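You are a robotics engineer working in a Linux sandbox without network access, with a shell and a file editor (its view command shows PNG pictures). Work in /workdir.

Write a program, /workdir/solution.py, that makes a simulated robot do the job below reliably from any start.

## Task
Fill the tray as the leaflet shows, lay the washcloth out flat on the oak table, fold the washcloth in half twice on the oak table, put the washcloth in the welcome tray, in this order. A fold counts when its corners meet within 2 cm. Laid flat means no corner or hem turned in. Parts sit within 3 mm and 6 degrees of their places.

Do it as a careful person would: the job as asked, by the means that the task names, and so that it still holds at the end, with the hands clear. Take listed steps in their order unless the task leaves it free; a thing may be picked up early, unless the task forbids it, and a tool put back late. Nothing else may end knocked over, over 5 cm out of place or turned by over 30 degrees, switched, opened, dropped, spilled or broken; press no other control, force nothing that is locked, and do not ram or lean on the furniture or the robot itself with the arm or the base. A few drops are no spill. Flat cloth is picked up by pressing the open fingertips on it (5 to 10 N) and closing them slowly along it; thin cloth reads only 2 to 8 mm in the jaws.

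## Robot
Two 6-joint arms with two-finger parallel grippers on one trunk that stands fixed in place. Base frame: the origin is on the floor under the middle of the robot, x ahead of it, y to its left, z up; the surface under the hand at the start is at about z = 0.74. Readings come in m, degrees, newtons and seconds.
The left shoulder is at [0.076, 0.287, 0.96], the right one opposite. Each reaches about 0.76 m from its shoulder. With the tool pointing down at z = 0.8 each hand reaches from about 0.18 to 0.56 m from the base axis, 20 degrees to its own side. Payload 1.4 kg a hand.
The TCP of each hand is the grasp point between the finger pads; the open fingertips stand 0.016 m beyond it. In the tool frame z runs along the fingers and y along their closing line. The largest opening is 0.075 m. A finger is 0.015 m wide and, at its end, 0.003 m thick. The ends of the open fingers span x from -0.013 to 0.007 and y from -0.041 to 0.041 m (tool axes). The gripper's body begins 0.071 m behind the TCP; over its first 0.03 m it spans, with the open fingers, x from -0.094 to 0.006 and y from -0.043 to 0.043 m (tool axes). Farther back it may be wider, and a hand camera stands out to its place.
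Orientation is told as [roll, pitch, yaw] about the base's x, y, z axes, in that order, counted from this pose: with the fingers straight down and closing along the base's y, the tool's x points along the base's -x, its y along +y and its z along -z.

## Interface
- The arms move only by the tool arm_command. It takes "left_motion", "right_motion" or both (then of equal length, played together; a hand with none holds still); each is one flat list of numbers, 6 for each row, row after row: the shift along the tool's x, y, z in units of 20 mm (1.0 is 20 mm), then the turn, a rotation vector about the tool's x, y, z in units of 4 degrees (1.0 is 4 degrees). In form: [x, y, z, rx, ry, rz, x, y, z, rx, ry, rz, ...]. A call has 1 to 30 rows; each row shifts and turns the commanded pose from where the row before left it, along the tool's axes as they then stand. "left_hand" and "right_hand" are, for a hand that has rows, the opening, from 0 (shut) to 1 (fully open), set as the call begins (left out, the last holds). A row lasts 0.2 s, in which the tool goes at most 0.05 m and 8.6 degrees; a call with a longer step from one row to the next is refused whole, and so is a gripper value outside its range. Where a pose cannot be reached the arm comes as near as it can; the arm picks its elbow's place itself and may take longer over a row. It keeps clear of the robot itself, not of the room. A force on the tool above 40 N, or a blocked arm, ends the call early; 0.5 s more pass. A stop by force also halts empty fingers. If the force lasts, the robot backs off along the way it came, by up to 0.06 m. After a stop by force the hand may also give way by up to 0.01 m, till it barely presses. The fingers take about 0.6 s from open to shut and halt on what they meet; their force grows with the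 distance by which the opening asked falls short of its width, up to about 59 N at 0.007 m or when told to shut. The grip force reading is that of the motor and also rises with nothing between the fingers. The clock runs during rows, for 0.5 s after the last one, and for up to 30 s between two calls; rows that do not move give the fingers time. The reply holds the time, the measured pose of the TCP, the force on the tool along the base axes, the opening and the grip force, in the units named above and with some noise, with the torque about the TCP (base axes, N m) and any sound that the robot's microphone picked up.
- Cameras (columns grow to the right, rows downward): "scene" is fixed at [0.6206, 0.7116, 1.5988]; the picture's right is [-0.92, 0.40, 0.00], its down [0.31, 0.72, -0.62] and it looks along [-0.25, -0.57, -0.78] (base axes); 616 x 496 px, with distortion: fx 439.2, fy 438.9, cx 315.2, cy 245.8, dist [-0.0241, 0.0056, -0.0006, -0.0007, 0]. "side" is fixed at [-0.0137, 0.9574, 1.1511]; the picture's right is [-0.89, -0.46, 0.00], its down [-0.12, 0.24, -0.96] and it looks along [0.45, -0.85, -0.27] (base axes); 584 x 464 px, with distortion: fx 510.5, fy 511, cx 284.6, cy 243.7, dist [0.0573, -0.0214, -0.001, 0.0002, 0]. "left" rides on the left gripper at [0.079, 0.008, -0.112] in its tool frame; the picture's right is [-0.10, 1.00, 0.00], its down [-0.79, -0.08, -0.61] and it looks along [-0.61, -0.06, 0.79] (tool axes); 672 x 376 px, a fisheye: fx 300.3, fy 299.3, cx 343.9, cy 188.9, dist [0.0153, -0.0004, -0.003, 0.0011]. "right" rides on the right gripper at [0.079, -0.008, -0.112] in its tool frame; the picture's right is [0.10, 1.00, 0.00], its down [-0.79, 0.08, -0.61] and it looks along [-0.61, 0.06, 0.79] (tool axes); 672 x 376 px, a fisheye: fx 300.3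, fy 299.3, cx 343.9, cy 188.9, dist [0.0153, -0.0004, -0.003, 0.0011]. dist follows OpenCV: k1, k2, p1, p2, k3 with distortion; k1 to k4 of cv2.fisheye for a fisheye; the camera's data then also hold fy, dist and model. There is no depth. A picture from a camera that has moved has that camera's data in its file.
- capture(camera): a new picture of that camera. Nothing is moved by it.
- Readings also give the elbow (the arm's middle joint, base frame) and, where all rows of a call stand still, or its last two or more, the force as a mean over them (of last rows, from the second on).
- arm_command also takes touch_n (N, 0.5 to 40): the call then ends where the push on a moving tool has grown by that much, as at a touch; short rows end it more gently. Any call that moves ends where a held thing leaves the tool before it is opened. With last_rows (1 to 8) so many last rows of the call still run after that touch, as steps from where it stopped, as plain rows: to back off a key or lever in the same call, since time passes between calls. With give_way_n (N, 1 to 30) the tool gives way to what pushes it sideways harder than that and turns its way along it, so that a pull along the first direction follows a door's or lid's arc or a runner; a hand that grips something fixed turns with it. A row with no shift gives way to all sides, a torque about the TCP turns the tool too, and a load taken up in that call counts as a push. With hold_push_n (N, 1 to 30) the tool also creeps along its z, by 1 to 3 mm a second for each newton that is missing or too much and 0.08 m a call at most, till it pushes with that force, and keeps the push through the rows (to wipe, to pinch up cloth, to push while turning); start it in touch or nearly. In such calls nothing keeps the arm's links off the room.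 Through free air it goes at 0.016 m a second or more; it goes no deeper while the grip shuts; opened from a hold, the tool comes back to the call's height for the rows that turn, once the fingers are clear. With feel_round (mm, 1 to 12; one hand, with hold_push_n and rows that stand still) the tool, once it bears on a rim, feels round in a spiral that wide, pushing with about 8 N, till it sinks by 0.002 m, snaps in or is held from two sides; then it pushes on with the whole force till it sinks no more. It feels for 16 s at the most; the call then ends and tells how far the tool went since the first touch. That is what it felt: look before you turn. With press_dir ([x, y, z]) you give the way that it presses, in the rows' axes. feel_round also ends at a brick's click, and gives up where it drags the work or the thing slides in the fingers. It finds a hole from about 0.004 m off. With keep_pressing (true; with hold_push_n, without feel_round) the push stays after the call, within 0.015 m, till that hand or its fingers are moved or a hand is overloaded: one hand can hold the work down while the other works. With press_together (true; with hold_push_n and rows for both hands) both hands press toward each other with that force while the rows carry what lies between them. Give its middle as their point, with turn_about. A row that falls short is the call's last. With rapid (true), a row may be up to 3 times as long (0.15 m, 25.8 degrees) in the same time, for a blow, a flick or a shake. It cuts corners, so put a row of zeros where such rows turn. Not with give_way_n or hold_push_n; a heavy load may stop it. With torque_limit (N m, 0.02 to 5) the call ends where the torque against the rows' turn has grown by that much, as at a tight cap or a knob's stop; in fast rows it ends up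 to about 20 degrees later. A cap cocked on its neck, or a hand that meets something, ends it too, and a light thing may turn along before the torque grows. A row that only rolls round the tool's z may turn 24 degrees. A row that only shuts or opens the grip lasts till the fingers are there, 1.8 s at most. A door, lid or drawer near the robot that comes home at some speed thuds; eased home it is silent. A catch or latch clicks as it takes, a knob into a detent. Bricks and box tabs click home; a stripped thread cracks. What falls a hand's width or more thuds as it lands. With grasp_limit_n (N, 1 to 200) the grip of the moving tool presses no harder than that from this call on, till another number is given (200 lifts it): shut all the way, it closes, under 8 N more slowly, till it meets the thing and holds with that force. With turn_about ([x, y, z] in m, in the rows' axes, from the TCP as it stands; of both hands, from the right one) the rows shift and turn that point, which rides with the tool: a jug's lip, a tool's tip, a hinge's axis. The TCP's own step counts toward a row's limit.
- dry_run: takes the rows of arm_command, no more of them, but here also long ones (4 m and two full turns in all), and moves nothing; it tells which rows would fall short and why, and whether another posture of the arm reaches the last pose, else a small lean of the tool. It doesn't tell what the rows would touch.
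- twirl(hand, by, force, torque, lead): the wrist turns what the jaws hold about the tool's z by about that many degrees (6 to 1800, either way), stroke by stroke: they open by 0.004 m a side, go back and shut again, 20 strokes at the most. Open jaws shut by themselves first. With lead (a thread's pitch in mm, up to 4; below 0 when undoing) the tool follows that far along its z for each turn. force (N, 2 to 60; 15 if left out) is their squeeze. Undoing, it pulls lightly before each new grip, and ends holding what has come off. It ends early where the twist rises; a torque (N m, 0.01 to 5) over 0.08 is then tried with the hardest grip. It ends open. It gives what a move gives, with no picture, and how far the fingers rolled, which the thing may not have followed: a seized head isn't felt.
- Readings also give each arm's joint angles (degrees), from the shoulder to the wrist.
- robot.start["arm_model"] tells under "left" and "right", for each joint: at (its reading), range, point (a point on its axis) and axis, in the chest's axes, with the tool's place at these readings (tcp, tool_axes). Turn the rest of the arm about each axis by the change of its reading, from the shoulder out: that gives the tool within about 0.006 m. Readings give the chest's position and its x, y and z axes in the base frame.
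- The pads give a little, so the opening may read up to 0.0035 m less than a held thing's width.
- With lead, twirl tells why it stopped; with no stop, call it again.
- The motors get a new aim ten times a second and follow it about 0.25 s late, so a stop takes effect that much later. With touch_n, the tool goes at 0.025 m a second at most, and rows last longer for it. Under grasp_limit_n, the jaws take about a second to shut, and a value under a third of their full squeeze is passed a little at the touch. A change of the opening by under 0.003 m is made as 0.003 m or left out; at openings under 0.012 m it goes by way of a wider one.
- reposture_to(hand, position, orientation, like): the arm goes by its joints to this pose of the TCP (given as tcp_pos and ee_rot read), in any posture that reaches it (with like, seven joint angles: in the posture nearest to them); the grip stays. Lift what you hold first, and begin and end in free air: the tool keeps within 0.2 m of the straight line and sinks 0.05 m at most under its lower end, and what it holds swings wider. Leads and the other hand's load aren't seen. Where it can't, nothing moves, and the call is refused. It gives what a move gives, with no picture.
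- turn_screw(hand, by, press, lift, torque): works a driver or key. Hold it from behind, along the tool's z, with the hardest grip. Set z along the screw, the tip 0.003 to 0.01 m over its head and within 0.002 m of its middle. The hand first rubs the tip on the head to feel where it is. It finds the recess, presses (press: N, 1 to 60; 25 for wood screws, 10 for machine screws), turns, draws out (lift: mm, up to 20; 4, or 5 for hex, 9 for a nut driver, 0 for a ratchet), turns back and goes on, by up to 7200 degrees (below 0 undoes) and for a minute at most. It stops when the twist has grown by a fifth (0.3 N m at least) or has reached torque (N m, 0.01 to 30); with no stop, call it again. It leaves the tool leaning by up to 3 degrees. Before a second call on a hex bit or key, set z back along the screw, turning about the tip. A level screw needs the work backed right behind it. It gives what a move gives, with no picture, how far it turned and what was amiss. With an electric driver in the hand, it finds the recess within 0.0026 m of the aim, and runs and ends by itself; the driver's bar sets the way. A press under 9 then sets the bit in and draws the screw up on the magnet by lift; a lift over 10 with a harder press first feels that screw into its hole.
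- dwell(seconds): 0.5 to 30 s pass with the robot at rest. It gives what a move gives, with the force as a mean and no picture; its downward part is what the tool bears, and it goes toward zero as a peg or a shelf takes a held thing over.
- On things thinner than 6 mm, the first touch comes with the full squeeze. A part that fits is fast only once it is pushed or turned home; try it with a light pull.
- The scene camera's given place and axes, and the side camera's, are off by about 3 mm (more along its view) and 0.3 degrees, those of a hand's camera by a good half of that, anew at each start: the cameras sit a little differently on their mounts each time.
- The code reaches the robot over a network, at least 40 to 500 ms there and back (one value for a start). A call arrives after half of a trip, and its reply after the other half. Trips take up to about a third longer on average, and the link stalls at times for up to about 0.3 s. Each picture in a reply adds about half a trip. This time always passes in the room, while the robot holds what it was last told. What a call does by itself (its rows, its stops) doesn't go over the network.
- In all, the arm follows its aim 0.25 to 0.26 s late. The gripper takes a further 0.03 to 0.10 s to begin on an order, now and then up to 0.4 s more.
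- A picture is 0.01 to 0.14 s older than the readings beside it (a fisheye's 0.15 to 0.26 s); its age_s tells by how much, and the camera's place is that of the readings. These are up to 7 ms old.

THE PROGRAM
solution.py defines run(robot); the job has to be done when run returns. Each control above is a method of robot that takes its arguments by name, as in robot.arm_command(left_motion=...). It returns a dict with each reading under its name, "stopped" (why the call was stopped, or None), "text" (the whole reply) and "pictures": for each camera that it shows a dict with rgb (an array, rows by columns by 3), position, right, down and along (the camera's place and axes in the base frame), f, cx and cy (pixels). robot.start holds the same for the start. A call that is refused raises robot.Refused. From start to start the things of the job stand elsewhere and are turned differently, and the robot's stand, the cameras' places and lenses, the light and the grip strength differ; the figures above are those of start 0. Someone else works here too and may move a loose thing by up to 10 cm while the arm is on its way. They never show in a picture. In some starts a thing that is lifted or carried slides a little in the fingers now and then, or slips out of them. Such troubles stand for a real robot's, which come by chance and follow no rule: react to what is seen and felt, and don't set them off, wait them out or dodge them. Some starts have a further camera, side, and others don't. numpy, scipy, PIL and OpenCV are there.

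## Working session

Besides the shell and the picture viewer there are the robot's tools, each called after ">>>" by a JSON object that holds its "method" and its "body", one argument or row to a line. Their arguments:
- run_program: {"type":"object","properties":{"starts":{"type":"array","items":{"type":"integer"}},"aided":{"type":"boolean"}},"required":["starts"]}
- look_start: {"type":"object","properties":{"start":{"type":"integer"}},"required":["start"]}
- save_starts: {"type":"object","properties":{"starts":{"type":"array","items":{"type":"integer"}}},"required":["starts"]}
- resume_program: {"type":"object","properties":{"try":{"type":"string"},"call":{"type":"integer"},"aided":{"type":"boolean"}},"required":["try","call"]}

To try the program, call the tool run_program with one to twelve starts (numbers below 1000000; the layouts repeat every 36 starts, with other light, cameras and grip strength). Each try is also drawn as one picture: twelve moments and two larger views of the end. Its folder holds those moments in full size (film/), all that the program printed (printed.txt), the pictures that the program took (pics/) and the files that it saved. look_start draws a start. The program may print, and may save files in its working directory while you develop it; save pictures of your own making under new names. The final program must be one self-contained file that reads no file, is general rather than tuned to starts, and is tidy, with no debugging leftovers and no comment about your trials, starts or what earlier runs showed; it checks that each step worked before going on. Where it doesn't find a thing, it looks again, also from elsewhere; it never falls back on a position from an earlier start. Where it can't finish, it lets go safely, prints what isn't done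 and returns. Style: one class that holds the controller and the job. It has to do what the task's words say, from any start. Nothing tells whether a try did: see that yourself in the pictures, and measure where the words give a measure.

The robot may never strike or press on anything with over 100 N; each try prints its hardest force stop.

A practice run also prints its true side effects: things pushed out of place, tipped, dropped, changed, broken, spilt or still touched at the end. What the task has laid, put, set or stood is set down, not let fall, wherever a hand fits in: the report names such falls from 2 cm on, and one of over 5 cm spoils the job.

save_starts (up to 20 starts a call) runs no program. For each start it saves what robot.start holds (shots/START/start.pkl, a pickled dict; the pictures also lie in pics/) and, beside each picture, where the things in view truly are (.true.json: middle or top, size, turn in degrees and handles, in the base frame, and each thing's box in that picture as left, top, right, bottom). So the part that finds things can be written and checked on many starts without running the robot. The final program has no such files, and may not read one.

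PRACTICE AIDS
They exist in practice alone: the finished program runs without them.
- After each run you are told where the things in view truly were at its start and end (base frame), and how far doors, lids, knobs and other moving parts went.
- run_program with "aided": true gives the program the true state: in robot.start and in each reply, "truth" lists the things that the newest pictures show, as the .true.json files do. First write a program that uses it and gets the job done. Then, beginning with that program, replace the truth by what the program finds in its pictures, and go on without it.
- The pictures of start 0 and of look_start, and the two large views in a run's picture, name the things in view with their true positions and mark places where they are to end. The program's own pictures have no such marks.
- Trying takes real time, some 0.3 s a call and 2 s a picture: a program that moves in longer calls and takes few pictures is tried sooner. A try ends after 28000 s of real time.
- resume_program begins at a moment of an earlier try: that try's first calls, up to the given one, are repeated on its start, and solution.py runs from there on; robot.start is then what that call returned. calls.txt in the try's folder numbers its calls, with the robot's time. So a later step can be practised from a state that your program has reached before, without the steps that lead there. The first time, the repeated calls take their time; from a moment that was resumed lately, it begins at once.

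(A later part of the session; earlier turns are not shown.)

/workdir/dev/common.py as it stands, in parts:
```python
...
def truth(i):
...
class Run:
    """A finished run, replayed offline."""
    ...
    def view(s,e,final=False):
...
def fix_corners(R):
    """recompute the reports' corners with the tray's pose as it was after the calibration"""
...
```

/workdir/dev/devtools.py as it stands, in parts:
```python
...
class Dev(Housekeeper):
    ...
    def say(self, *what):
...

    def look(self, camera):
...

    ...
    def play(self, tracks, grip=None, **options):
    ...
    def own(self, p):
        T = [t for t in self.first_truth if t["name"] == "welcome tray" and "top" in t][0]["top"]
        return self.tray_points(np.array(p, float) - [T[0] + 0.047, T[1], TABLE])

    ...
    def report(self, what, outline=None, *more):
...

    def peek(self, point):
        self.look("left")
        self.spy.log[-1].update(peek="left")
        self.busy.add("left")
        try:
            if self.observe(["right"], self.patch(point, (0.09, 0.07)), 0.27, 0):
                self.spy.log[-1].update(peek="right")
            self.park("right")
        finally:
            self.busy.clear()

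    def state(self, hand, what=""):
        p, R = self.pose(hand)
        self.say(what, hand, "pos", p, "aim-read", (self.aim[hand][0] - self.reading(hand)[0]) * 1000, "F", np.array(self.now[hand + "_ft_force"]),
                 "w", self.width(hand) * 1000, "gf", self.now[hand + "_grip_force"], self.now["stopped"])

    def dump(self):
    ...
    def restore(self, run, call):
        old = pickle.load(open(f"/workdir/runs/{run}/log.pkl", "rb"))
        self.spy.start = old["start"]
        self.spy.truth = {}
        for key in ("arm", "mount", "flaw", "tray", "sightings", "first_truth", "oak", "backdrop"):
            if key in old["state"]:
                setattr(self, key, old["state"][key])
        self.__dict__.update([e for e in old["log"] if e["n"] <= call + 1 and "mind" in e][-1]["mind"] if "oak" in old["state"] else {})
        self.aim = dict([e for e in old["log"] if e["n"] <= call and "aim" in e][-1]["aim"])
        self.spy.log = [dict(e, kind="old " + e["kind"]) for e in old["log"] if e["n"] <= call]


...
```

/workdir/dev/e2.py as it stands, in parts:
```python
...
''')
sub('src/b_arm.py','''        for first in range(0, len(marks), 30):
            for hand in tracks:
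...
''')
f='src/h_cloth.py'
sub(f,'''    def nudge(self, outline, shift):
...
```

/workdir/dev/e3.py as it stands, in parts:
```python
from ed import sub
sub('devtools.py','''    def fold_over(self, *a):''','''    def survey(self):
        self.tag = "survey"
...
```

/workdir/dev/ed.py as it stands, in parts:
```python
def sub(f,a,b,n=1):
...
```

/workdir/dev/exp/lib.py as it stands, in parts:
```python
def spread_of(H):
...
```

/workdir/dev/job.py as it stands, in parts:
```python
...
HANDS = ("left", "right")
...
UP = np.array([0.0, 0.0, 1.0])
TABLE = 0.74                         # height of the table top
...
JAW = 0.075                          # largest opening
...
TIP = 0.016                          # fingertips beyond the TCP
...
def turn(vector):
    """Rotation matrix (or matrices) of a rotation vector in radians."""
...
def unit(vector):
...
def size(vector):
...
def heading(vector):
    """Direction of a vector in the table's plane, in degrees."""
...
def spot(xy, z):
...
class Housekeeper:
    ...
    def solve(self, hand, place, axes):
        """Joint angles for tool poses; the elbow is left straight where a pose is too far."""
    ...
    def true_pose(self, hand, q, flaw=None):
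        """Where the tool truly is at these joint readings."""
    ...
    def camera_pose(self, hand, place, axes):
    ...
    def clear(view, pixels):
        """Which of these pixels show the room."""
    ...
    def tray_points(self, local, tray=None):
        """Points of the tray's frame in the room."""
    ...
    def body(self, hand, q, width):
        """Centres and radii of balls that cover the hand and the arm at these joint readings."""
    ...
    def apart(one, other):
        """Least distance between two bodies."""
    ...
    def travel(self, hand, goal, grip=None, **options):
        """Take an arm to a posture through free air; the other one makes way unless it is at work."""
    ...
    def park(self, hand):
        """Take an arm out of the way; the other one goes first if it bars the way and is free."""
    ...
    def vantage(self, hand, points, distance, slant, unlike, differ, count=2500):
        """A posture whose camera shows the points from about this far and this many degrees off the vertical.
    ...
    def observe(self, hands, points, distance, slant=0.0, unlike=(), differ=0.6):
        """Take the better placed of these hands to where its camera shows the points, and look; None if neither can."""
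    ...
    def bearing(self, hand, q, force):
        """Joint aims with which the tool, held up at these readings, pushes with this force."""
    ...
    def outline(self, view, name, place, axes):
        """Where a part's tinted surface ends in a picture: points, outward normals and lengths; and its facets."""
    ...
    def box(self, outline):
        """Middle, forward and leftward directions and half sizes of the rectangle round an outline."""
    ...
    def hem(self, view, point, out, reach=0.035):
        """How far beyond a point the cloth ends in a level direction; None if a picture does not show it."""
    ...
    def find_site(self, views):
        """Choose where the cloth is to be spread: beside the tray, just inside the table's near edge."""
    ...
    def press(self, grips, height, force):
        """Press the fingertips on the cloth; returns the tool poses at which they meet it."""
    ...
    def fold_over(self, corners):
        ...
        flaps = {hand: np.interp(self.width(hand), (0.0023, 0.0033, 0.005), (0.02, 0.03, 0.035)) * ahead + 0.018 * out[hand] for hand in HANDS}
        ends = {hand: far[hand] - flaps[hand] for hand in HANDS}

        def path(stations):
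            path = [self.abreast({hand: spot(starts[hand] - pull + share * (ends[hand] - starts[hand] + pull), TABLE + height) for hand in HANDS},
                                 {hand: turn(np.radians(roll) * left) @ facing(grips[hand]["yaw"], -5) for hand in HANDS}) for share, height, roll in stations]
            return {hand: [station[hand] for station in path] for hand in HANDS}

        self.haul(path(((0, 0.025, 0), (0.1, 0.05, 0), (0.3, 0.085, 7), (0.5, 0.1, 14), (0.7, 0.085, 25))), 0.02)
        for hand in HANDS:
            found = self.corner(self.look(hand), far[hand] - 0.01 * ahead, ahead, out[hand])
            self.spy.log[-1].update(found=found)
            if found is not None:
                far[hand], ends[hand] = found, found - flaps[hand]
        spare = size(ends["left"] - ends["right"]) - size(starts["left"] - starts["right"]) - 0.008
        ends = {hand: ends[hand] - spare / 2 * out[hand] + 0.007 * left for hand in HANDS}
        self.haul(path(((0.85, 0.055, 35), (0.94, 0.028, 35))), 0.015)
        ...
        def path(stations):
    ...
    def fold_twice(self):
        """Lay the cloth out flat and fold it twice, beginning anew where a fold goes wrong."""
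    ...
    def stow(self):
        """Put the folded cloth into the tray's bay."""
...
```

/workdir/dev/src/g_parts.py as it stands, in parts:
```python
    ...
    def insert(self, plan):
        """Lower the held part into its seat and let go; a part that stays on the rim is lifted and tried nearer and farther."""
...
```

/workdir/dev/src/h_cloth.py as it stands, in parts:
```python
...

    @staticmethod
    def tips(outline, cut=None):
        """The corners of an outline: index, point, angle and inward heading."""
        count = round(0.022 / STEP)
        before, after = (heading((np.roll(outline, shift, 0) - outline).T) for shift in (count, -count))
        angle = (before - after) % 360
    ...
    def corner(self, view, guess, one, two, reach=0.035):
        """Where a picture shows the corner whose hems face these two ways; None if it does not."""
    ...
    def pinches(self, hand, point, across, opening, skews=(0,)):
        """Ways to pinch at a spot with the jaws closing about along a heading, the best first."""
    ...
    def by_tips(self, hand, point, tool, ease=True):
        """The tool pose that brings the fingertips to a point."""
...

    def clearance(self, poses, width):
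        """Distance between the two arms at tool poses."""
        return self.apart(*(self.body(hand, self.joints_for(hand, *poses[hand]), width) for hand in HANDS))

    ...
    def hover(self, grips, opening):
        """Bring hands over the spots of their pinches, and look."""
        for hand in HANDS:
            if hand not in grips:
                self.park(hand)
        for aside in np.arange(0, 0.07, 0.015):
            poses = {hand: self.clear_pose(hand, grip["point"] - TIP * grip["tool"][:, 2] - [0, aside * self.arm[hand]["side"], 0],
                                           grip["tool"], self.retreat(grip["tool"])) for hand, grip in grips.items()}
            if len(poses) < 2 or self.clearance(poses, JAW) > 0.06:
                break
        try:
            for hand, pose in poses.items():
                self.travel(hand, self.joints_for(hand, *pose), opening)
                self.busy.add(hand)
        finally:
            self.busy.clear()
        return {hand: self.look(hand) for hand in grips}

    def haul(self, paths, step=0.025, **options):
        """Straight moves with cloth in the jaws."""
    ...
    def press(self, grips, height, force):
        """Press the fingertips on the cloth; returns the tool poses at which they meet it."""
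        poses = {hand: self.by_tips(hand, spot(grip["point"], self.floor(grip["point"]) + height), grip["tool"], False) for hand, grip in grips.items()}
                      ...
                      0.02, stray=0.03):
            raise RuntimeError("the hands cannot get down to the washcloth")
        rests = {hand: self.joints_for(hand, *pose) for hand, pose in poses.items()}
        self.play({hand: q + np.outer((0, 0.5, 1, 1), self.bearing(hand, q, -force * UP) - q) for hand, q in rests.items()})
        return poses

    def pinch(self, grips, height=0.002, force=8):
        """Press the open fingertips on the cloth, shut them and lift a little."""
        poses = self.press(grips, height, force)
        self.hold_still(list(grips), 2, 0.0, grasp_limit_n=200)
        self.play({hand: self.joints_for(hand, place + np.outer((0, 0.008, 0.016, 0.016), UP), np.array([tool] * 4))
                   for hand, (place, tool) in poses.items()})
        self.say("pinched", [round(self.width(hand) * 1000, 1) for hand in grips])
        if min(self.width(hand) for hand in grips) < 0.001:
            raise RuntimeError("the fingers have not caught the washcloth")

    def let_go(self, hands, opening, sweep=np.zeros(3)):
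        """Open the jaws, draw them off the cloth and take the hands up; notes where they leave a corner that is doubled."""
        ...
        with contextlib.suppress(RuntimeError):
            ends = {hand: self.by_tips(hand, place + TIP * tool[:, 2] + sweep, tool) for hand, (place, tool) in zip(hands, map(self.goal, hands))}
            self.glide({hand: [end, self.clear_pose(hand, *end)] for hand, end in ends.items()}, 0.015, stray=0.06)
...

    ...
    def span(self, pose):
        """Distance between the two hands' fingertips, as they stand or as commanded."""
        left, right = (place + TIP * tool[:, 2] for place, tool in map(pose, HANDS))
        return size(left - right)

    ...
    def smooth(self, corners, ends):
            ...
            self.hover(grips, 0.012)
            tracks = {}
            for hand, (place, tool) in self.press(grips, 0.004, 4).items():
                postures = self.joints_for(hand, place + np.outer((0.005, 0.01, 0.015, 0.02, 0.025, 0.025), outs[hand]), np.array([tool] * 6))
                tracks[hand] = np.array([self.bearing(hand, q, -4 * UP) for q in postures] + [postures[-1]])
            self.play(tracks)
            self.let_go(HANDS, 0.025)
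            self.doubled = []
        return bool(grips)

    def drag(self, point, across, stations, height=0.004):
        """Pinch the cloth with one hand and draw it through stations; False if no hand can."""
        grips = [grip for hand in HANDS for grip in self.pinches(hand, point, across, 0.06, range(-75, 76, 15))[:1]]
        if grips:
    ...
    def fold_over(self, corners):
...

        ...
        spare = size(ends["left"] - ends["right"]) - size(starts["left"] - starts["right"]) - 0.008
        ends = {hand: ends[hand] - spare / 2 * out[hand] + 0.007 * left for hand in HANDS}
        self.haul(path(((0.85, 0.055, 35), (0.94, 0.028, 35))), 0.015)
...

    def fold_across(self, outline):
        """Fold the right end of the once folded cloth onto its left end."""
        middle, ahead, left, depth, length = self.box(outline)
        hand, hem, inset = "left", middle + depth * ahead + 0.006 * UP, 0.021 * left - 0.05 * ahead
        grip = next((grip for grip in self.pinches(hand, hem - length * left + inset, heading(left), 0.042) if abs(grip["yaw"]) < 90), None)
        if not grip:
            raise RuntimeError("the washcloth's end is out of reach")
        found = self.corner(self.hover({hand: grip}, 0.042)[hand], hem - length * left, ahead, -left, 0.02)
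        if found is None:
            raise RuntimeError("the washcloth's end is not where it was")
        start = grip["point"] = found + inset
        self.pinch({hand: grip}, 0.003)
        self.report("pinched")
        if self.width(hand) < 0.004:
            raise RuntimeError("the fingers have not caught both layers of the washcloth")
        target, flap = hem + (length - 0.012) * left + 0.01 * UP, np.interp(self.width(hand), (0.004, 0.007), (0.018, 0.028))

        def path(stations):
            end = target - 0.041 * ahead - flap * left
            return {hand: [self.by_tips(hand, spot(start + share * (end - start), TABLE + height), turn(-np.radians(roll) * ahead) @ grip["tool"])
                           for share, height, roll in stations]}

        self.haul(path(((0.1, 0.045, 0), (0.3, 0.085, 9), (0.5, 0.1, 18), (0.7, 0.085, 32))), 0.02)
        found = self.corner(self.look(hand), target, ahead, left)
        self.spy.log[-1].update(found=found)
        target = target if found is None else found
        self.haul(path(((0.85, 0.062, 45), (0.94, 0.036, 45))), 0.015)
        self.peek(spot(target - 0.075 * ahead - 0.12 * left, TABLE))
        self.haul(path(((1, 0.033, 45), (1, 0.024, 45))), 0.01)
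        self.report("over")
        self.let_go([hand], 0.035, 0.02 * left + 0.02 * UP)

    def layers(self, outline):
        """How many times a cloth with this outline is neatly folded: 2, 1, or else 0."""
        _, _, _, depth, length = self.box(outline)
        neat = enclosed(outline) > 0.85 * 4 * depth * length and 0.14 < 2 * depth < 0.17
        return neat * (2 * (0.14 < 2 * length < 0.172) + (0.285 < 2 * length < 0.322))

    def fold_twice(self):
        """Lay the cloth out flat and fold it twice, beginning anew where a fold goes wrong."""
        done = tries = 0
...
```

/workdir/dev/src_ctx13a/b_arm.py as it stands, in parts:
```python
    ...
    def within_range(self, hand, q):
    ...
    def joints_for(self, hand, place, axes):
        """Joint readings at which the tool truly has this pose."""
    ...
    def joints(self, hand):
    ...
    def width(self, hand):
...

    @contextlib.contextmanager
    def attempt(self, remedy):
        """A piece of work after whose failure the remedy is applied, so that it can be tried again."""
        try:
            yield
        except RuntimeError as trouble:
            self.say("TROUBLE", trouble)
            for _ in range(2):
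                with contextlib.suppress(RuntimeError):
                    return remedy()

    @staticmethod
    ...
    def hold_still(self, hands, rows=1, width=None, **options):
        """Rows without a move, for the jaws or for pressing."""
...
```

View /workdir/v/a.png

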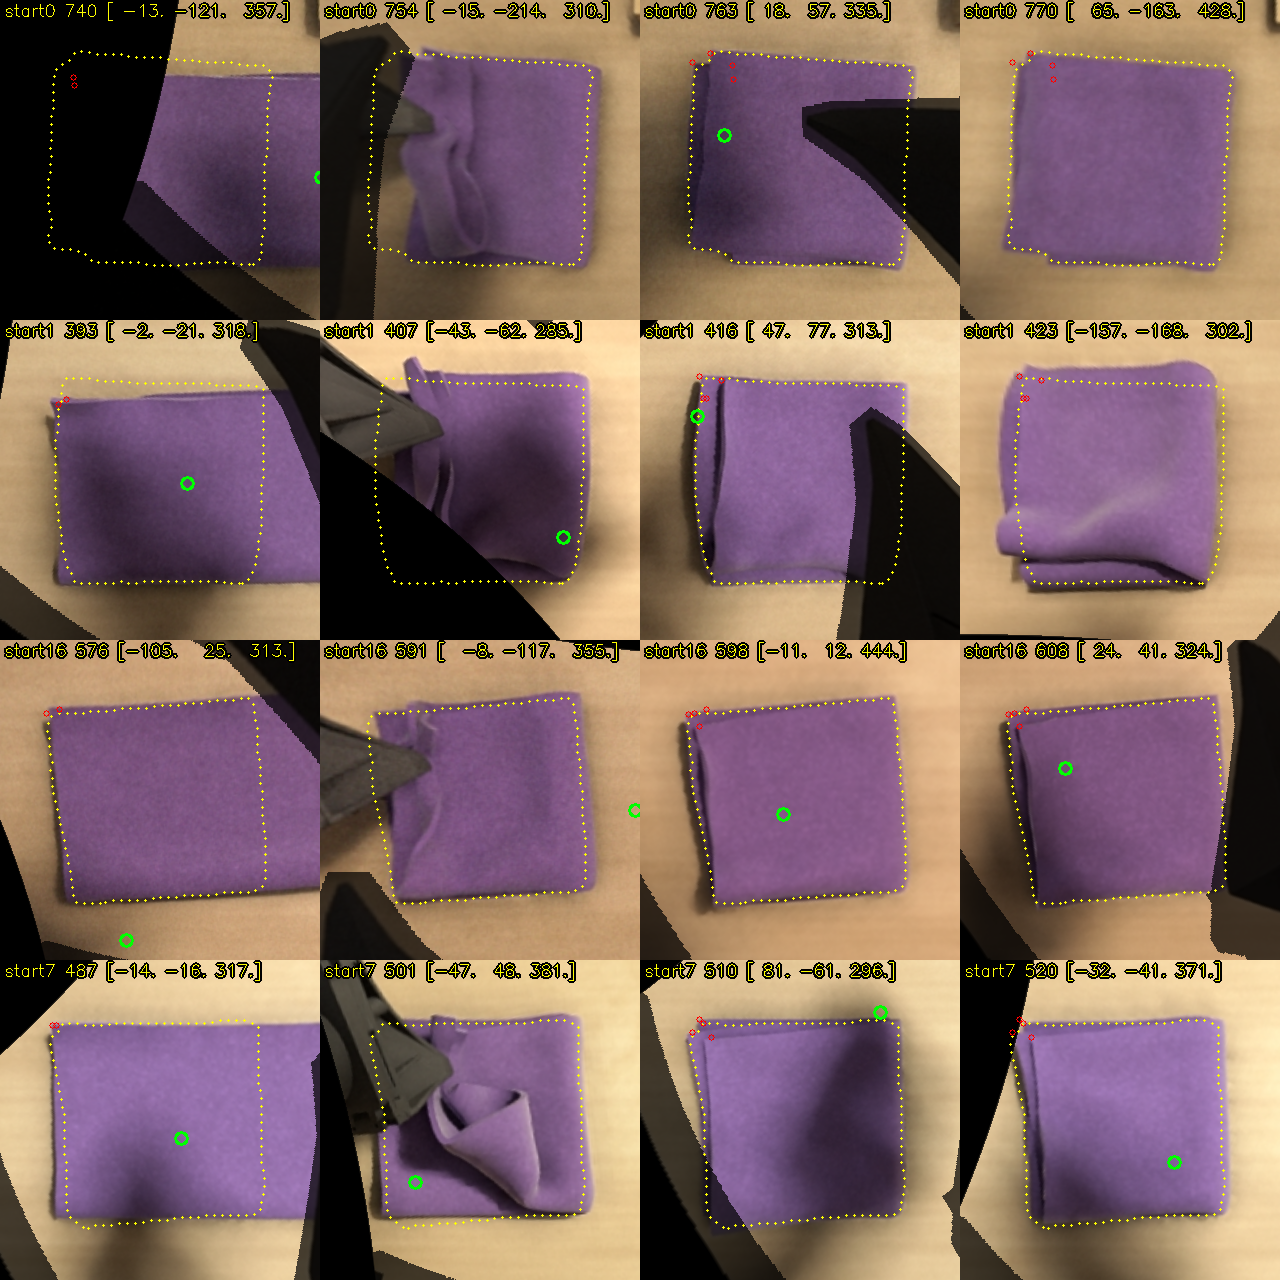

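```bash
cd /workdir/runs; for d in 042_* 049_*; do echo -n "$d "; grep "bottom layer" $d/notes.txt | sed 's/np.float64//g; s/.*layer//' | python3 -c "
import sys,re
for l in sys.stdin:
    v=[float(x) for x in re.findall(r'-?\d+\.?\d*(?:e-?\d+)?',l)]
    print(l.split()[0],[round(x*1000) if abs(x)<.1 else x for x in v],end=' ')
print()"; done; cat /workdir/dev/t91.py >/dev/null
```

```text
042_start10 left [-1, -1] right [0, 4] 
042_start20 left [-1, 8] right [-1, -2] 
042_start21 
042_start27 left [1, 1] right [2, -1] 
042_start28 
042_start3 left [0, 0] right [0, 0] 
042_start30 left [1, 3] right [-1, 5] left [0, 6] right [-1, 1] 
042_start32 left [-1, 4] right [-1, 0] 
042_start35 
042_start4 left [-2, 8] right [0, -1] 
042_start5 
042_start6 left [1, 0] right [1, 3] 
049_start0 left [0, -1] right [0, -3] 
049_start1 left [3, 0] right [0, 1] 
049_start11 left [1, -16] right [-6, 4] 
049_start12 left [0, 4] right [-1, -2] 
049_start13 left [-1, 1] right [-1, -1] 
049_start14 left [1, -6] right [0, 0] 
049_start15 left [-1, 6] right [0, -2] 
049_start16 left [0, -2] right [-1, 5] 
049_start2 left [1, -3] right [-1, 0] 
049_start7 left [0, 0] right [1, 0] 
049_start8 
049_start9 left [-1, -3] right [-1, -7] 
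```

```bash
cd /workdir/dev; cat > t92.py <<'EOF'
import sys
from common import *
import job as jb
rows=[]
for d in sorted(sum([glob.glob(f'/workdir/runs/{a}_*') for a in sys.argv[1].split(',')],[])):
    if not os.path.exists(d+'/log.pkl'): continue
    R=Run(os.path.basename(d)); H=R.H; L=[e for e in R.log if e['kind']=='arm_command' and 'reply' in e]
    for k,e in enumerate(L):
        if e['args'].get('grasp_limit_n')==200 and e.get('tag') in ('flatten','fold1','fold2','stow') and k+1<len(L):
            for h in jb.HANDS:
                if h+'_motion' in e['args'] and all('pose' in x for x in L[k-2:k+2]):
                    tip=lambda x:(x['pose'][h][0]+.016*x['pose'][h][1][:,2])*1000
                    a,b,c,dn=L[k-2:k+2]
                    aim=lambda x:(lambda p,Rr:(p+.016*Rr[:,2])*1000)(*H.true_pose(h,H.solve(h,*x['aim'][h])))
                    want=aim(a)-[0,0,12]
                    rows.append((R.name,e['n'],e['tag'],h,want,tip(a)-aim(a),tip(b)-want,tip(c)-want,b['reply'][h+'_ft_force'][2],c['reply'][h+'_ft_force'][2],dn['reply'][h+'_gripper_width']*1000))
pickle.dump(rows,open('/tmp/press.pkl','wb'))
for tag in ('flatten','fold1','fold2','stow'):
  for h in jb.HANDS:
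    r=[x for x in rows if x[2]==tag and x[3]==h]
    if not r: continue
    A=np.array([np.r_[x[5],x[6],x[7],x[8:]] for x in r]); print(tag,h,len(r),'mean',A.mean(0).round(1),'\n              sd',A.std(0).round(1))
for x in rows:
    if x[-1]<2.9 or x[2]=='fold2' and x[-1]<5.7: print(x[0],x[1],x[2],x[3],x[4].round(),x[5].round(),x[6].round(),x[7].round(),*np.round(x[8:],1))
EOF
python3 t92.py 042,049
```

```text
flatten left 70 mean [2.2 0.2 2.7 1.4 1.1 0.2 1.8 0.4 0.  8.1 7.8 5.2] 
              sd [3.9 2.3 2.4 4.5 2.7 3.3 6.9 6.  3.1 2.6 2.8 1.9]
flatten right 56 mean [ 1.3  0.4  1.8  0.2 -0.5 -0.1 -1.3  0.2 -0.2  8.4  8.5  5. ] 
              sd [2.1 1.7 2.6 2.4 2.2 2.8 6.4 4.5 2.8 1.8 1.7 2. ]
fold1 left 23 mean [ 0.7  0.2  2.  -1.  -0.7 -0.3  1.  -0.9 -0.2  6.9  6.7  3.8] 
              sd [2.4 2.7 3.1 4.4 3.5 1.8 5.4 3.2 1.7 3.6 3.3 1.6]
fold1 right 23 mean [2.  1.  0.4 1.1 0.5 0.2 2.8 0.9 0.3 9.3 8.8 4.4] 
              sd [1.8 1.4 2.6 2.  1.6 1.6 2.8 1.6 1.5 2.3 2.  0.8]
fold2 left 21 mean [-0.1  0.5  2.7 -1.   0.5  1.3 -1.5  6.3  1.4  9.1  9.2  6.9] 
              sd [2.4 2.5 2.8 2.1 2.6 1.4 3.1 2.3 1.5 1.2 1.2 1.4]
stow left 5 mean [-0.1 -0.2  3.7 -0.3 -0.2  3.1 -1.3  5.   3.5  8.   8.9 13.9] 
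              sd [1.5 1.8 2.3 1.6 1.7 0.9 2.8 2.4 0.5 1.  2.  0.7]
stow right 14 mean [-0.6  0.8  3.3 -1.6  1.7  4.6 -0.   5.8  5.8  9.6  9.5 13.3] 
              sd [2.5 1.7 1.4 2.1 1.8 1.8 3.  3.3 2.  1.  1.  1. ]
042_start10 405 fold1 right [ 247. -107.  742.] [-2. -1.  3.] [-4. -3.  2.] [-1. -2.  2.] 8.6 6.0 2.3
042_start10 430 fold2 left [482. -90. 743.] [-1.  2.  3.] [-1.  2.  3.] [1. 3. 3.] 8.7 9.1 3.8
042_start30 503 fold2 left [468. -66. 743.] [1. 2. 3.] [-1.  4.  2.] [-0. 10.  2.] 11.6 10.7 4.1
042_start6 333 flatten right [505.  82. 742.] [-2.  1.  3.] [-1. -1.  2.] [-1.  3.  3.] 9.8 10.2 0.0
042_start6 438 fold2 left [504. -59. 743.] [1. 2. 1.] [-1.  1. -1.] [-3. 12. -1.] 7.4 9.1 5.6
049_start0 493 fold1 left [253. 249. 742.] [0. 5. 8.] [-10.   5.   3.] [-11.   5.   3.] 0.1 0.0 0.0
049_start0 524 flatten left [254. 249. 742.] [-1.  5.  7.] [1. 2. 2.] [1. 1. 1.] 1.2 0.3 0.0
049_start0 565 fold1 left [245. 242. 742.] [-0.  4.  7.] [-10.   7.   2.] [-10.   7.   2.] 1.1 1.4 0.0
049_start0 656 fold1 left [249. 236. 742.] [-1.  2.  7.] [-10.   3.   2.] [-10.   3.   1.] 0.3 0.3 0.0
049_start0 683 flatten left [249. 231. 742.] [-2.  3.  8.] [2. 0. 1.] [ 1. -0.  1.] 1.8 1.4 0.0
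049_start11 513 flatten left [442. 140. 742.] [10.  0.  5.] [11.  2. -3.] [13.  3. -2.] 7.4 6.9 2.8
049_start11 685 fold1 left [239. 195. 742.] [ 9. -4. -1.] [ 9. -5.  0.] [ 8. -5.  1.] 10.9 9.6 2.4
049_start11 709 fold2 left [484. -58. 743.] [ 7. -2.  6.] [ 5. -2.  2.] [6. 3. 2.] 8.3 8.1 5.0
049_start13 511 flatten right [500. 109. 742.] [5. 1. 3.] [ 3. -1.  1.] [ 1. -2.  0.] 8.2 9.0 2.4
049_start14 342 flatten left [372.  77. 744.] [2. 2. 3.] [ 0.  2. -0.] [-16.   4.  -1.] 9.8 10.1 2.4
049_start14 441 flatten right [333. 227. 742.] [ 0.  0. -1.] [-2. -3. -4.] [-3. -3. -4.] 6.7 8.0 2.7
049_start15 274 flatten right [ 376. -146.  742.] [ 3. -0.  1.] [-1. -2. -2.] [ 0. -1. -2.] 8.5 8.9 2.7
049_start9 257 flatten right [419.  28. 744.] [ 5. -0.  1.] [ 4. -2. -5.] [ 7. -3. -6.] 7.3 7.5 0.0
```

```bash
cd /workdir/dev; cat > t93.py <<'EOF'
import sys
from common import *
import job as jb
from job import *
rows=[]
for d in sorted(sum([glob.glob(f'/workdir/runs/{a}_*') for a in sys.argv[1].split(',')],[])):
    if not os.path.exists(d+'/log.pkl'): continue
    R=Run(os.path.basename(d)); H=R.H; fix_corners(R)
    reps=[e for e in R.log if 'report' in e]
    for k,e in enumerate(reps):
        if e['report']=='fold2' and reps[k-1]['report']=='over' and k+1<len(reps) and reps[k+1]['report']=='before':
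            F=reps[k-3]['corners']; o=np.argsort(F[:,1]); o=np.r_[o[:2][np.argsort(F[o[:2],2])],o[2:][np.argsort(F[o[2:],2])]]
            FR,NR,FL,NL=e['corners'][o]
            le=unit(spot(F[o][2]-F[o][0],0)); ah=np.cross(le,UP)
            out=[]
            pk=[x['n'] for x in R.looks if x.get('peek')=='right' and x['n']<e['n']][-1:]
            for n in (e['cloth_views'][-1],reps[k+1]['cloth_views'][-1],*pk):
                v=R.view(n); p=spot(FL-.143*le-.025*ah,.752); b=H.hem(v,p,-le)
                out+= [np.nan if b is None else 143+b*1000,(v['place']-p)@le*1000]
            out+=[np.nan]*(6-len(out))
            rows.append([(FR-FL)@le*1000,(NR-FL)@le*1000,(NL-FL)@le*1000]+out)
            print(R.name,np.round(rows[-1]), np.round([2*out[0]+rows[-1][0],2*out[2]+rows[-1][0],2*out[4]+rows[-1][0]]))
A=np.array(rows); S=2*A[:,3::2]+A[:,:1]; print(np.nanmean(S,0),np.nanstd(S,0))
EOF
python3 t93.py 042,049
```

```text
042_start10 [ 13.  27.   3. 135. 228. 131.  52.  nan  nan] [282. 274.  nan]
042_start20 [   1.   16.    5.  139.   91.  141. -133.   nan   nan] [278. 282.  nan]
042_start27 [ -2.   5.   4. 146. -14. 143.  48.  nan  nan] [289. 283.  nan]
042_start3 [  1.  15.   7. 138.  31. 141. 157.  nan  nan] [276. 282.  nan]
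042_start30 [ 10.  20.   3. 133.  63. 136.  -9.  nan  nan] [275. 281.  nan]
042_start32 [ -6.   8.   6. 149.  59. 147.  33.  nan  nan] [291. 287.  nan]
042_start4 [ -1.   9.   6. 145. 167. 145. 123.  nan  nan] [288. 288.  nan]
042_start6 [ -1.  14.   7.  nan 169. 148. 123.  nan  nan] [ nan 294.  nan]
049_start0 [  16.   31.    1.   nan  151.  133.  -70.  139. -119.] [ nan 281. 293.]
049_start1 [-13.   3.  -2. 152. 148. 143. -93. 154.  10.] [290. 272. 294.]
049_start11 [ -3.   7.   2. 145.  47. 147. 115.  nan -22.] [286. 290.  nan]
049_start12 [ -4.   5.   3. 146.  71. 146. 159. 147. -86.] [287. 287. 289.]
049_start13 [ -3.  10.   4. 145. 166. 146. 156. 153. -73.] [286. 288. 302.]
049_start14 [   6.   19.    8.  137.    3.  140.  144.  150. -145.] [279. 285. 305.]
049_start15 [ -4.   4.   4. 143.  54. 146. -38. 152. -57.] [281. 287. 299.]
049_start16 [  5.  13.   9. 144.  88. 145. 116. 147. -41.] [292. 294. 298.]
049_start2 [  -0.    9.    6.   nan  224.  140.  107.  145. -108.] [ nan 279. 289.]
049_start7 [ -6.   8.   3. 148.  10. 151.  30. 148. 118.] [289. 295. 289.]
049_start9 [  4.  14.  11. 139. 249. 128.  26. 150. -25.] [281. 261. 303.]
[284.473 283.778 296.201] [5.314 8.108 5.958]
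```

```bash
cd /workdir/dev; cat > t94.py <<'EOF'
import sys
from common import *
import job as jb
from job import *
for d in sorted(sum([glob.glob(f'/workdir/runs/{a}_*') for a in sys.argv[1].split(',')],[])):
    if not os.path.exists(d+'/log.pkl'): continue
    R=Run(os.path.basename(d)); H=R.H
    reps=[e for e in R.log if e.get('report')=='fold1']
    if not reps: continue
    e=reps[-1]; R.view(e['cloth_views'][-1]); H.now=[x for x in R.log if x['n']<e['n'] and x['kind']=='arm_command'][-1]['reply']
    middle, ahead, left, depth, length = H.box(e['outline'])
    hem = middle + depth * ahead + 0.008 * UP
    out=[]
    over=[x for x in R.log if x.get('report')=='over'][-1]; ql=H.solve('left',*[x for x in R.log if x['n']<over['n'] and 'aim' in x][-1]['aim']['left'])
    for k in range(2):
        c,q,shown=H.vantage("right",[hem + y * left + x * ahead for y in np.linspace(-1, 1, 7) * (length + 0.02) for x in (-0.04, 0.02)],0.3,0,(),.6)
        p,a=H.camera_pose('right',*H.true_pose('right',q))
        out+=[round(c,2),round(shown,2),((p-hem)*1000).round(),round(H.apart(H.body('right',q,JAW),H.body('left',ql,0.01)),2)]
    print(R.name,(hem*1000).round()[:2],*out)
EOF
python3 t94.py 042,049
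```

```text
042_start10 [516.  38.] 0.9 1.0 [-80. -80. 401.] 0.24 1.16 0.93 [-46. -97. 277.] 0.15
042_start20 [514. 118.] 0.82 1.0 [-112.   14.  357.] 0.06 0.92 0.93 [   0. -107.  280.] 0.19
042_start27 [520. 112.] 0.9 1.0 [ -15. -154.  313.] 0.21 1.29 0.86 [-109.  -40.  329.] 0.09
042_start3 [505.  39.] 1.03 1.0 [-167.  -12.  304.] 0.13 1.17 0.93 [-125.  -98.  262.] 0.19
042_start30 [521.  74.] 1.14 0.92 [-116.   33.  320.] 0.13 1.09 0.98 [-173.  -33.  248.] 0.17
042_start32 [511. 101.] 0.96 1.0 [-152.  -72.  263.] 0.17 0.9 1.0 [-118. -105.  262.] 0.19
042_start4 [517. 136.] 1.29 0.93 [-147.  -90.  277.] 0.18 1.05 0.86 [ 23. -48. 294.] 0.12
042_start6 [525.  75.] 1.33 1.0 [-215.  -80.  221.] 0.13 1.22 1.0 [-145. -158.  233.] 0.19
049_start0 [508. 107.] 1.04 1.0 [-89. -75. 405.] 0.25 1.26 0.93 [-68. -96. 367.] 0.16
049_start1 [516.  59.] 0.99 0.93 [-75. -28. 343.] 0.08 1.19 0.94 [-124. -115.  264.] 0.18
049_start11 [533.  70.] 0.79 0.98 [-76. -28. 343.] 0.09 1.18 1.0 [-149. -117.  329.] 0.22
049_start12 [515. 156.] 1.25 0.93 [-124.  -33.  361.] 0.16 1.07 1.0 [  10. -152.  315.] 0.21
049_start13 [508.  96.] 1.01 0.93 [-66.  -7. 367.] 0.07 1.23 1.0 [-130. -172.  222.] 0.21
049_start14 [520. 176.] 1.39 1.0 [-203. -121.  228.] 0.23 1.12 1.0 [-119. -135.  278.] 0.18
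049_start15 [515.  79.] 1.01 1.0 [-183.  -14.  282.] 0.12 1.3 0.93 [  38. -107.  311.] 0.18
049_start16 [522.  83.] 0.92 1.0 [-100.  -94.  349.] 0.23 1.31 1.0 [-176. -139.  227.] 0.21
049_start2 [509.  55.] 1.21 0.93 [ -24. -154.  313.] 0.21 1.12 0.93 [-126.   -6.  360.] 0.06
049_start7 [516.  35.] 1.03 0.86 [ -8. -54. 301.] 0.13 0.99 1.0 [-140.  -17.  353.] 0.18
049_start9 [514.  70.] 0.96 1.0 [ -23. -154.  313.] 0.22 1.11 1.0 [-173.  -78.  237.] 0.2
```

```bash
cd /workdir/dev; cp -r src src_ctx14a; cat ed.py; python3 - <<'EOF'
import sys; sys.path.insert(0,'/workdir/dev')
from ed import sub
sub('devtools.py','''        T = [t for t in self.first_truth if t["name"] == "welcome tray" and "top" in t][0]["top"]
        return self.tray_points(np.array(p, float) - [T[0] + 0.047, T[1], TABLE])''','''        t, tray = self.frames
        return self.tray_points((np.array(p, float) - spot(t["centre"], TABLE)) @ turn([0, 0, np.radians(t["yaw"] + 90)]), tray)

    def get_bearings(self):
        views = super().get_bearings()
        self.frames = self.spy.truth["welcome tray"], self.tray.copy()
        return views''')
sub('devtools.py','''"first_truth", "oak", "backdrop"):''','''"first_truth", "oak", "backdrop", "frames"):''')
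s=open('devtools.py').read(); a=s.index('    def peek('); b=s.index('    def state('); open('devtools.py','w').write(s[:a]+s[b:])

sub('src/h_cloth.py','''        rests = {hand: self.joints_for(hand, *pose) for hand, pose in poses.items()}
        self.play({hand: q + np.outer((0, 0.5, 1, 1), self.bearing(hand, q, -force * UP) - q) for hand, q in rests.items()})
        return poses''','''        tracks = {}
        for hand, pose in poses.items():
            q, lag = self.joints_for(hand, *pose), self.solve(hand, *self.aim[hand]) - self.joints(hand)
            tracks[hand] = self.within_range(hand, q + 0.8 * lag + np.outer((0, 0.5, 1, 1), self.bearing(hand, q, -force * UP) - q))
        self.play(tracks)
        for _ in range(2):
            lacking = {hand: force - self.now[hand + "_ft_force"][2] for hand in grips}
            if max(lacking.values()) > force / 2:
                self.say("press more", lacking)
                self.play({hand: self.within_range(hand, np.array([self.bearing(hand, self.solve(hand, *self.aim[hand]), -lack * UP)] * 2))
                           for hand, lack in lacking.items() if lack > force / 2})
        return poses''')
sub('src/h_cloth.py','''    def pinch(self, grips, height=0.002, force=8):
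        """Press the open fingertips on the cloth, shut them and lift a little."""
        poses = self.press(grips, height, force)
        self.hold_still(list(grips), 2, 0.0, grasp_limit_n=200)
''','''    def pinch(self, grips, height=0.002, force=7.5):
        """Press the open fingertips on the cloth, shut them and lift a little; returns where they pressed."""
        poses = self.press(grips, height, force)
        spots = {hand: self.fingertips(self.pose(hand)) for hand in grips}
        self.hold_still(list(grips), 2, 0.0, grasp_limit_n=200)
''')
sub('src/h_cloth.py','''            raise RuntimeError("the fingers have not caught the washcloth")
''','''            raise RuntimeError("the fingers have not caught the washcloth")
        return spots
''')
sub('src/h_cloth.py','''    def clearance(self, poses, width):''','''    @staticmethod
    def fingertips(pose):
        return pose[0] + TIP * pose[1][:, 2]

    def clearance(self, poses, width):''')
sub('src/h_cloth.py','''            ends = {hand: self.by_tips(hand, place + TIP * tool[:, 2] + sweep, tool) for hand, (place, tool) in zip(hands, map(self.goal, hands))}''',
'''            ends = {hand: self.by_tips(hand, self.fingertips(pose) + sweep, pose[1]) for hand, pose in zip(hands, map(self.goal, hands))}''')
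sub('src/h_cloth.py','''        left, right = (place + TIP * tool[:, 2] for place, tool in map(pose, HANDS))
        return size(left - right)''','''        return size(self.fingertips(pose("left")) - self.fingertips(pose("right")))''')
# fold 1
sub('src/h_cloth.py','''        ends = {hand: ends[hand] - spare / 2 * out[hand] + 0.007 * left for hand in HANDS}''',
'''        ends = {hand: ends[hand] - spare / 2 * out[hand] + 0.01 * left - {"left": -0.002, "right": 0.004}[hand] * ahead for hand in HANDS}''')
s=open('src/h_cloth.py').read(); a=s.index('    def fold_across('); b=s.index('    def layers(')
new='''    def fold_across(self, outline):
        """Fold the right end of the once folded cloth onto its left end.

        The left hand does it, while the right one's camera watches from above how far the new fold has rolled.
        """
        middle, ahead, left, depth, length = self.box(outline)
        along = (outline - middle) @ left
        near = [outline[(abs(along - side * (length - 0.035)) < 0.02) & ((outline - middle) @ ahead < 0)].mean(0) for side in (1, -1)]
        left = unit(near[0] - near[1])
        hand, ahead = "left", np.cross(left, UP)
        line = spot(middle + ((near[0] - middle) @ ahead + 0.1) * ahead, TABLE + 0.009)
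        view = self.observe(["right"], [line + y * left + x * ahead for y in np.linspace(-1, 1, 7) * (length + 0.02) for x in (-0.02, 0.03)], 0.3)
        post = self.solve("right", *self.aim["right"])
        beyond = [view and self.hem(view, line + side * length * left, side * left, 0.02) for side in (1, -1)]
        self.spy.log[-1].update(watch="before", line=line, left=left, length=length)
        if None in beyond:
            raise RuntimeError("the washcloth's ends are not to be seen")
        line, length = line + (beyond[0] - beyond[1]) / 2 * left, length + sum(beyond) / 2
        grip = next((grip for grip in self.pinches(hand, line - (length - 0.028) * left, heading(left), 0.042) if abs(grip["yaw"]) < 90), None)
        if not grip:
            raise RuntimeError("the washcloth's end is out of reach")
        found = self.corner(self.hover({hand: grip}, 0.042)[hand], line - length * left + 0.05 * ahead, ahead, -left, 0.02)
        if found is None:
            raise RuntimeError("the washcloth's end is not where it was")
        start = self.pinch({hand: grip}, 0.003)[hand]
        self.report("pinched")
        if self.width(hand) < 0.0046:
            raise RuntimeError("the fingers have not caught both layers of the washcloth")
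        goal = end = line + ((start - line) @ ahead - 0.001) * ahead + (length - 0.048) * left

        def carry(stations, step, **options):
            self.haul({hand: [self.by_tips(hand, spot(start + share * (end - start), TABLE + height), turn(-np.radians(roll) * ahead) @ grip["tool"])
                              for share, height, roll in stations]}, step, **options)

        def slack():
            bulge = self.hem(self.look("right"), line + 0.02 * ahead, -left)
            self.spy.log[-1].update(watch="held", bulge=bulge)
            if bulge is None:
                raise RuntimeError("the washcloth's fold is not where it should be")
            self.say("slack", 2000 * bulge + 3, (goal - self.fingertips(self.pose(hand))) * 1000)
            return 2 * bulge + 0.003

        carry(((0.1, 0.045, 0), (0.3, 0.085, 9), (0.5, 0.1, 18), (0.7, 0.085, 32), (0.87, 0.06, 45), (1, 0.036, 45)), 0.02)
        with self.at_work([hand]):
            self.travel("right", post)
        for _ in range(4):
            step = slack()
            end = end + 0.8 * (np.clip(step, 0, 0.025) * left + (goal - self.fingertips(self.pose(hand))) @ ahead * ahead)
            if step < 0.004:
                break
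            carry([(1, 0.032, 45)], 0.008)
        carry([(1, 0.024, 45)], 0.008)
        slack()
        self.report("over")
        self.let_go([hand], 0.035, 0.02 * left + 0.02 * UP)
        slack()
        self.spy.log[-1].update(watch="after")

'''
open('src/h_cloth.py','w').write(s[:a]+new+s[b:])
sub('src/h_cloth.py','''        try:
            for hand, pose in poses.items():
                self.travel(hand, self.joints_for(hand, *pose), opening)
                self.busy.add(hand)
        finally:
            self.busy.clear()
''','''        for k, (hand, pose) in enumerate(poses.items()):
            with self.at_work(list(poses)[:k]):
                self.travel(hand, self.joints_for(hand, *pose), opening)
''')
sub('src/b_arm.py','''    @staticmethod
    def strides(''','''    @contextlib.contextmanager
    def at_work(self, hands):
        """A while in which these hands stay where they are, and neither make way nor go to look."""
        self.busy = set(hands)
        try:
            yield
        finally:
            self.busy = set()

    @staticmethod
    def strides(''')
EOF
grep -n "busy" src/*.py; sed -n 226,237p src/g_parts.py; sed -n 357,376p src/g_parts.py
```

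```text
def sub(f,a,b,n=1):
    f='/workdir/dev/'+f; s=open(f).read(); assert s.count(a)>=1,(f,a[:60]); assert n==0 or s.count(a)==n,(f,a[:60],s.count(a)); open(f,'w').write(s.replace(a,b))
src/a_head.py:161:        self.busy = set()
src/b_arm.py:142:        self.busy = set(hands)
src/b_arm.py:146:            self.busy = set()
src/d_plan.py:97:        if track is None and OTHER[hand] not in self.busy:
src/d_plan.py:114:        for arm in [hand] + [OTHER[hand], hand] * (OTHER[hand] not in self.busy):
src/d_plan.py:155:        if OTHER[hand] in self.busy:
src/d_plan.py:159:        order = order[self.room(hand, q[order], JAW, skip=["arm"] * (OTHER[hand] not in self.busy)) > 0.02]
src/d_plan.py:166:            options = {hand: self.vantage(hand, points, distance, slant, unlike, differ) for hand in hands if hand not in self.busy}
src/d_plan.py:171:            if OTHER[hand] not in self.busy:
src/g_parts.py:273:        self.busy.add(hand)
src/g_parts.py:350:        self.busy.discard(hand)
src/g_parts.py:550:        self.busy.clear()
    # ------------------------------------------------------------------ taking and setting down

    def clear_pose(self, hand, place, axes, way=UP, below=0.0):
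        """The first pose along a way from this one in which the hand and its load are above the clutter."""
        for far in np.arange(0.05, 0.3, 0.01):
            there = place + far * way
            if there[2] - max(below, 0.03) > TABLE + CLUTTER + 0.005:
                tool = self.eased(hand, there, axes, JAW)
                if self.room(hand, self.joints_for(hand, there, tool), JAW, ["arm"]) > 0.01:
                    return there, tool
        raise RuntimeError(f"no room over the table for the {hand} hand")

        return view

    def rise(self, hand):
        """Take an empty hand above the clutter."""
        if self.room(hand, self.joints(hand), skip=["arm"]) < 0.005:
            place, tool = self.goal(hand)
            self.steer(hand, [self.clear_pose(hand, place - 0.03 * UP, tool)])

    def withdraw(self, hands=HANDS):
        """Take empty hands above the clutter, by way of a step aside if they are in each other's way."""
        for hand in hands:
            for _ in range(3):
                try:
                    self.rise(hand)
                    break
                except RuntimeError:
                    place, tool = self.goal(hand)
                    place = place + [0.015 * np.sign(0.4 - place[0]), -0.03 * self.arm[hand]["side"], 0.015]
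                    self.move(hand, place, self.eased(hand, place, tool))
```

```bash
cd /workdir/dev; python3 - <<'EOF'
import sys; sys.path.insert(0,'/workdir/dev')
from ed import sub
sub('src/h_cloth.py','''@ ahead + 0.1) * ahead''','''@ ahead + 0.106) * ahead''')
sub('src/h_cloth.py','''line - (length - 0.028) * left''','''line - (length - 0.025) * left''')
sub('src/h_cloth.py','''line - length * left + 0.05 * ahead''','''line - length * left + 0.046 * ahead''')
sub('src/h_cloth.py','''        with self.at_work([hand]):
            self.travel("right", post)
        for _ in range(4):
            step = slack()
            end = end + 0.8 * (np.clip(step, 0, 0.025) * left + (goal - self.fingertips(self.pose(hand))) @ ahead * ahead)
            if step < 0.004:
                break
            carry([(1, 0.032, 45)], 0.008)
        carry([(1, 0.024, 45)], 0.008)
        slack()
        self.report("over")
        self.let_go([hand], 0.035, 0.02 * left + 0.02 * UP)
        slack()
''','''        with self.at_work([hand]):
            self.travel("right", post)
            for _ in range(4):
                step = slack()
                end = end + 0.8 * (np.clip(step, 0, 0.025) * left + (goal - self.fingertips(self.pose(hand))) @ ahead * ahead)
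                if step < 0.004:
                    break
                carry([(1, 0.032, 45)], 0.008)
            carry([(1, 0.024, 45)], 0.008)
            slack()
            self.park("right")
        self.report("over")
        self.let_go([hand], 0.035, 0.02 * left + 0.02 * UP)
        self.park(hand)
        self.travel("right", post)
        slack()
''')
sub('src/h_cloth.py','''        self.haul(path(((0, 0.025, 0), (0.1, 0.05, 0)''','''        self.haul(path(((0, 0.025, 0), (0.1, 0.05, 0)''')
EOF
cat > exp/refold.py <<'EOF'
def experiment(H):
    H.tag = "cal"
    H.patience = 6
    views = H.get_bearings()
    H.find_site(views)
    del views
    H.say("edge", H.edge, H.edge - H.tray[0], H.site)
    for k in range(2):
        H.fold_twice()
        print("folded", spread_of(H)[-1], "t", round(H.now["t"]), end=" ")
    H.stow()
EOF
python3 build.py refold; python3 -m pyflakes job.py 2>/dev/null | head
```

```text
(no output)
```

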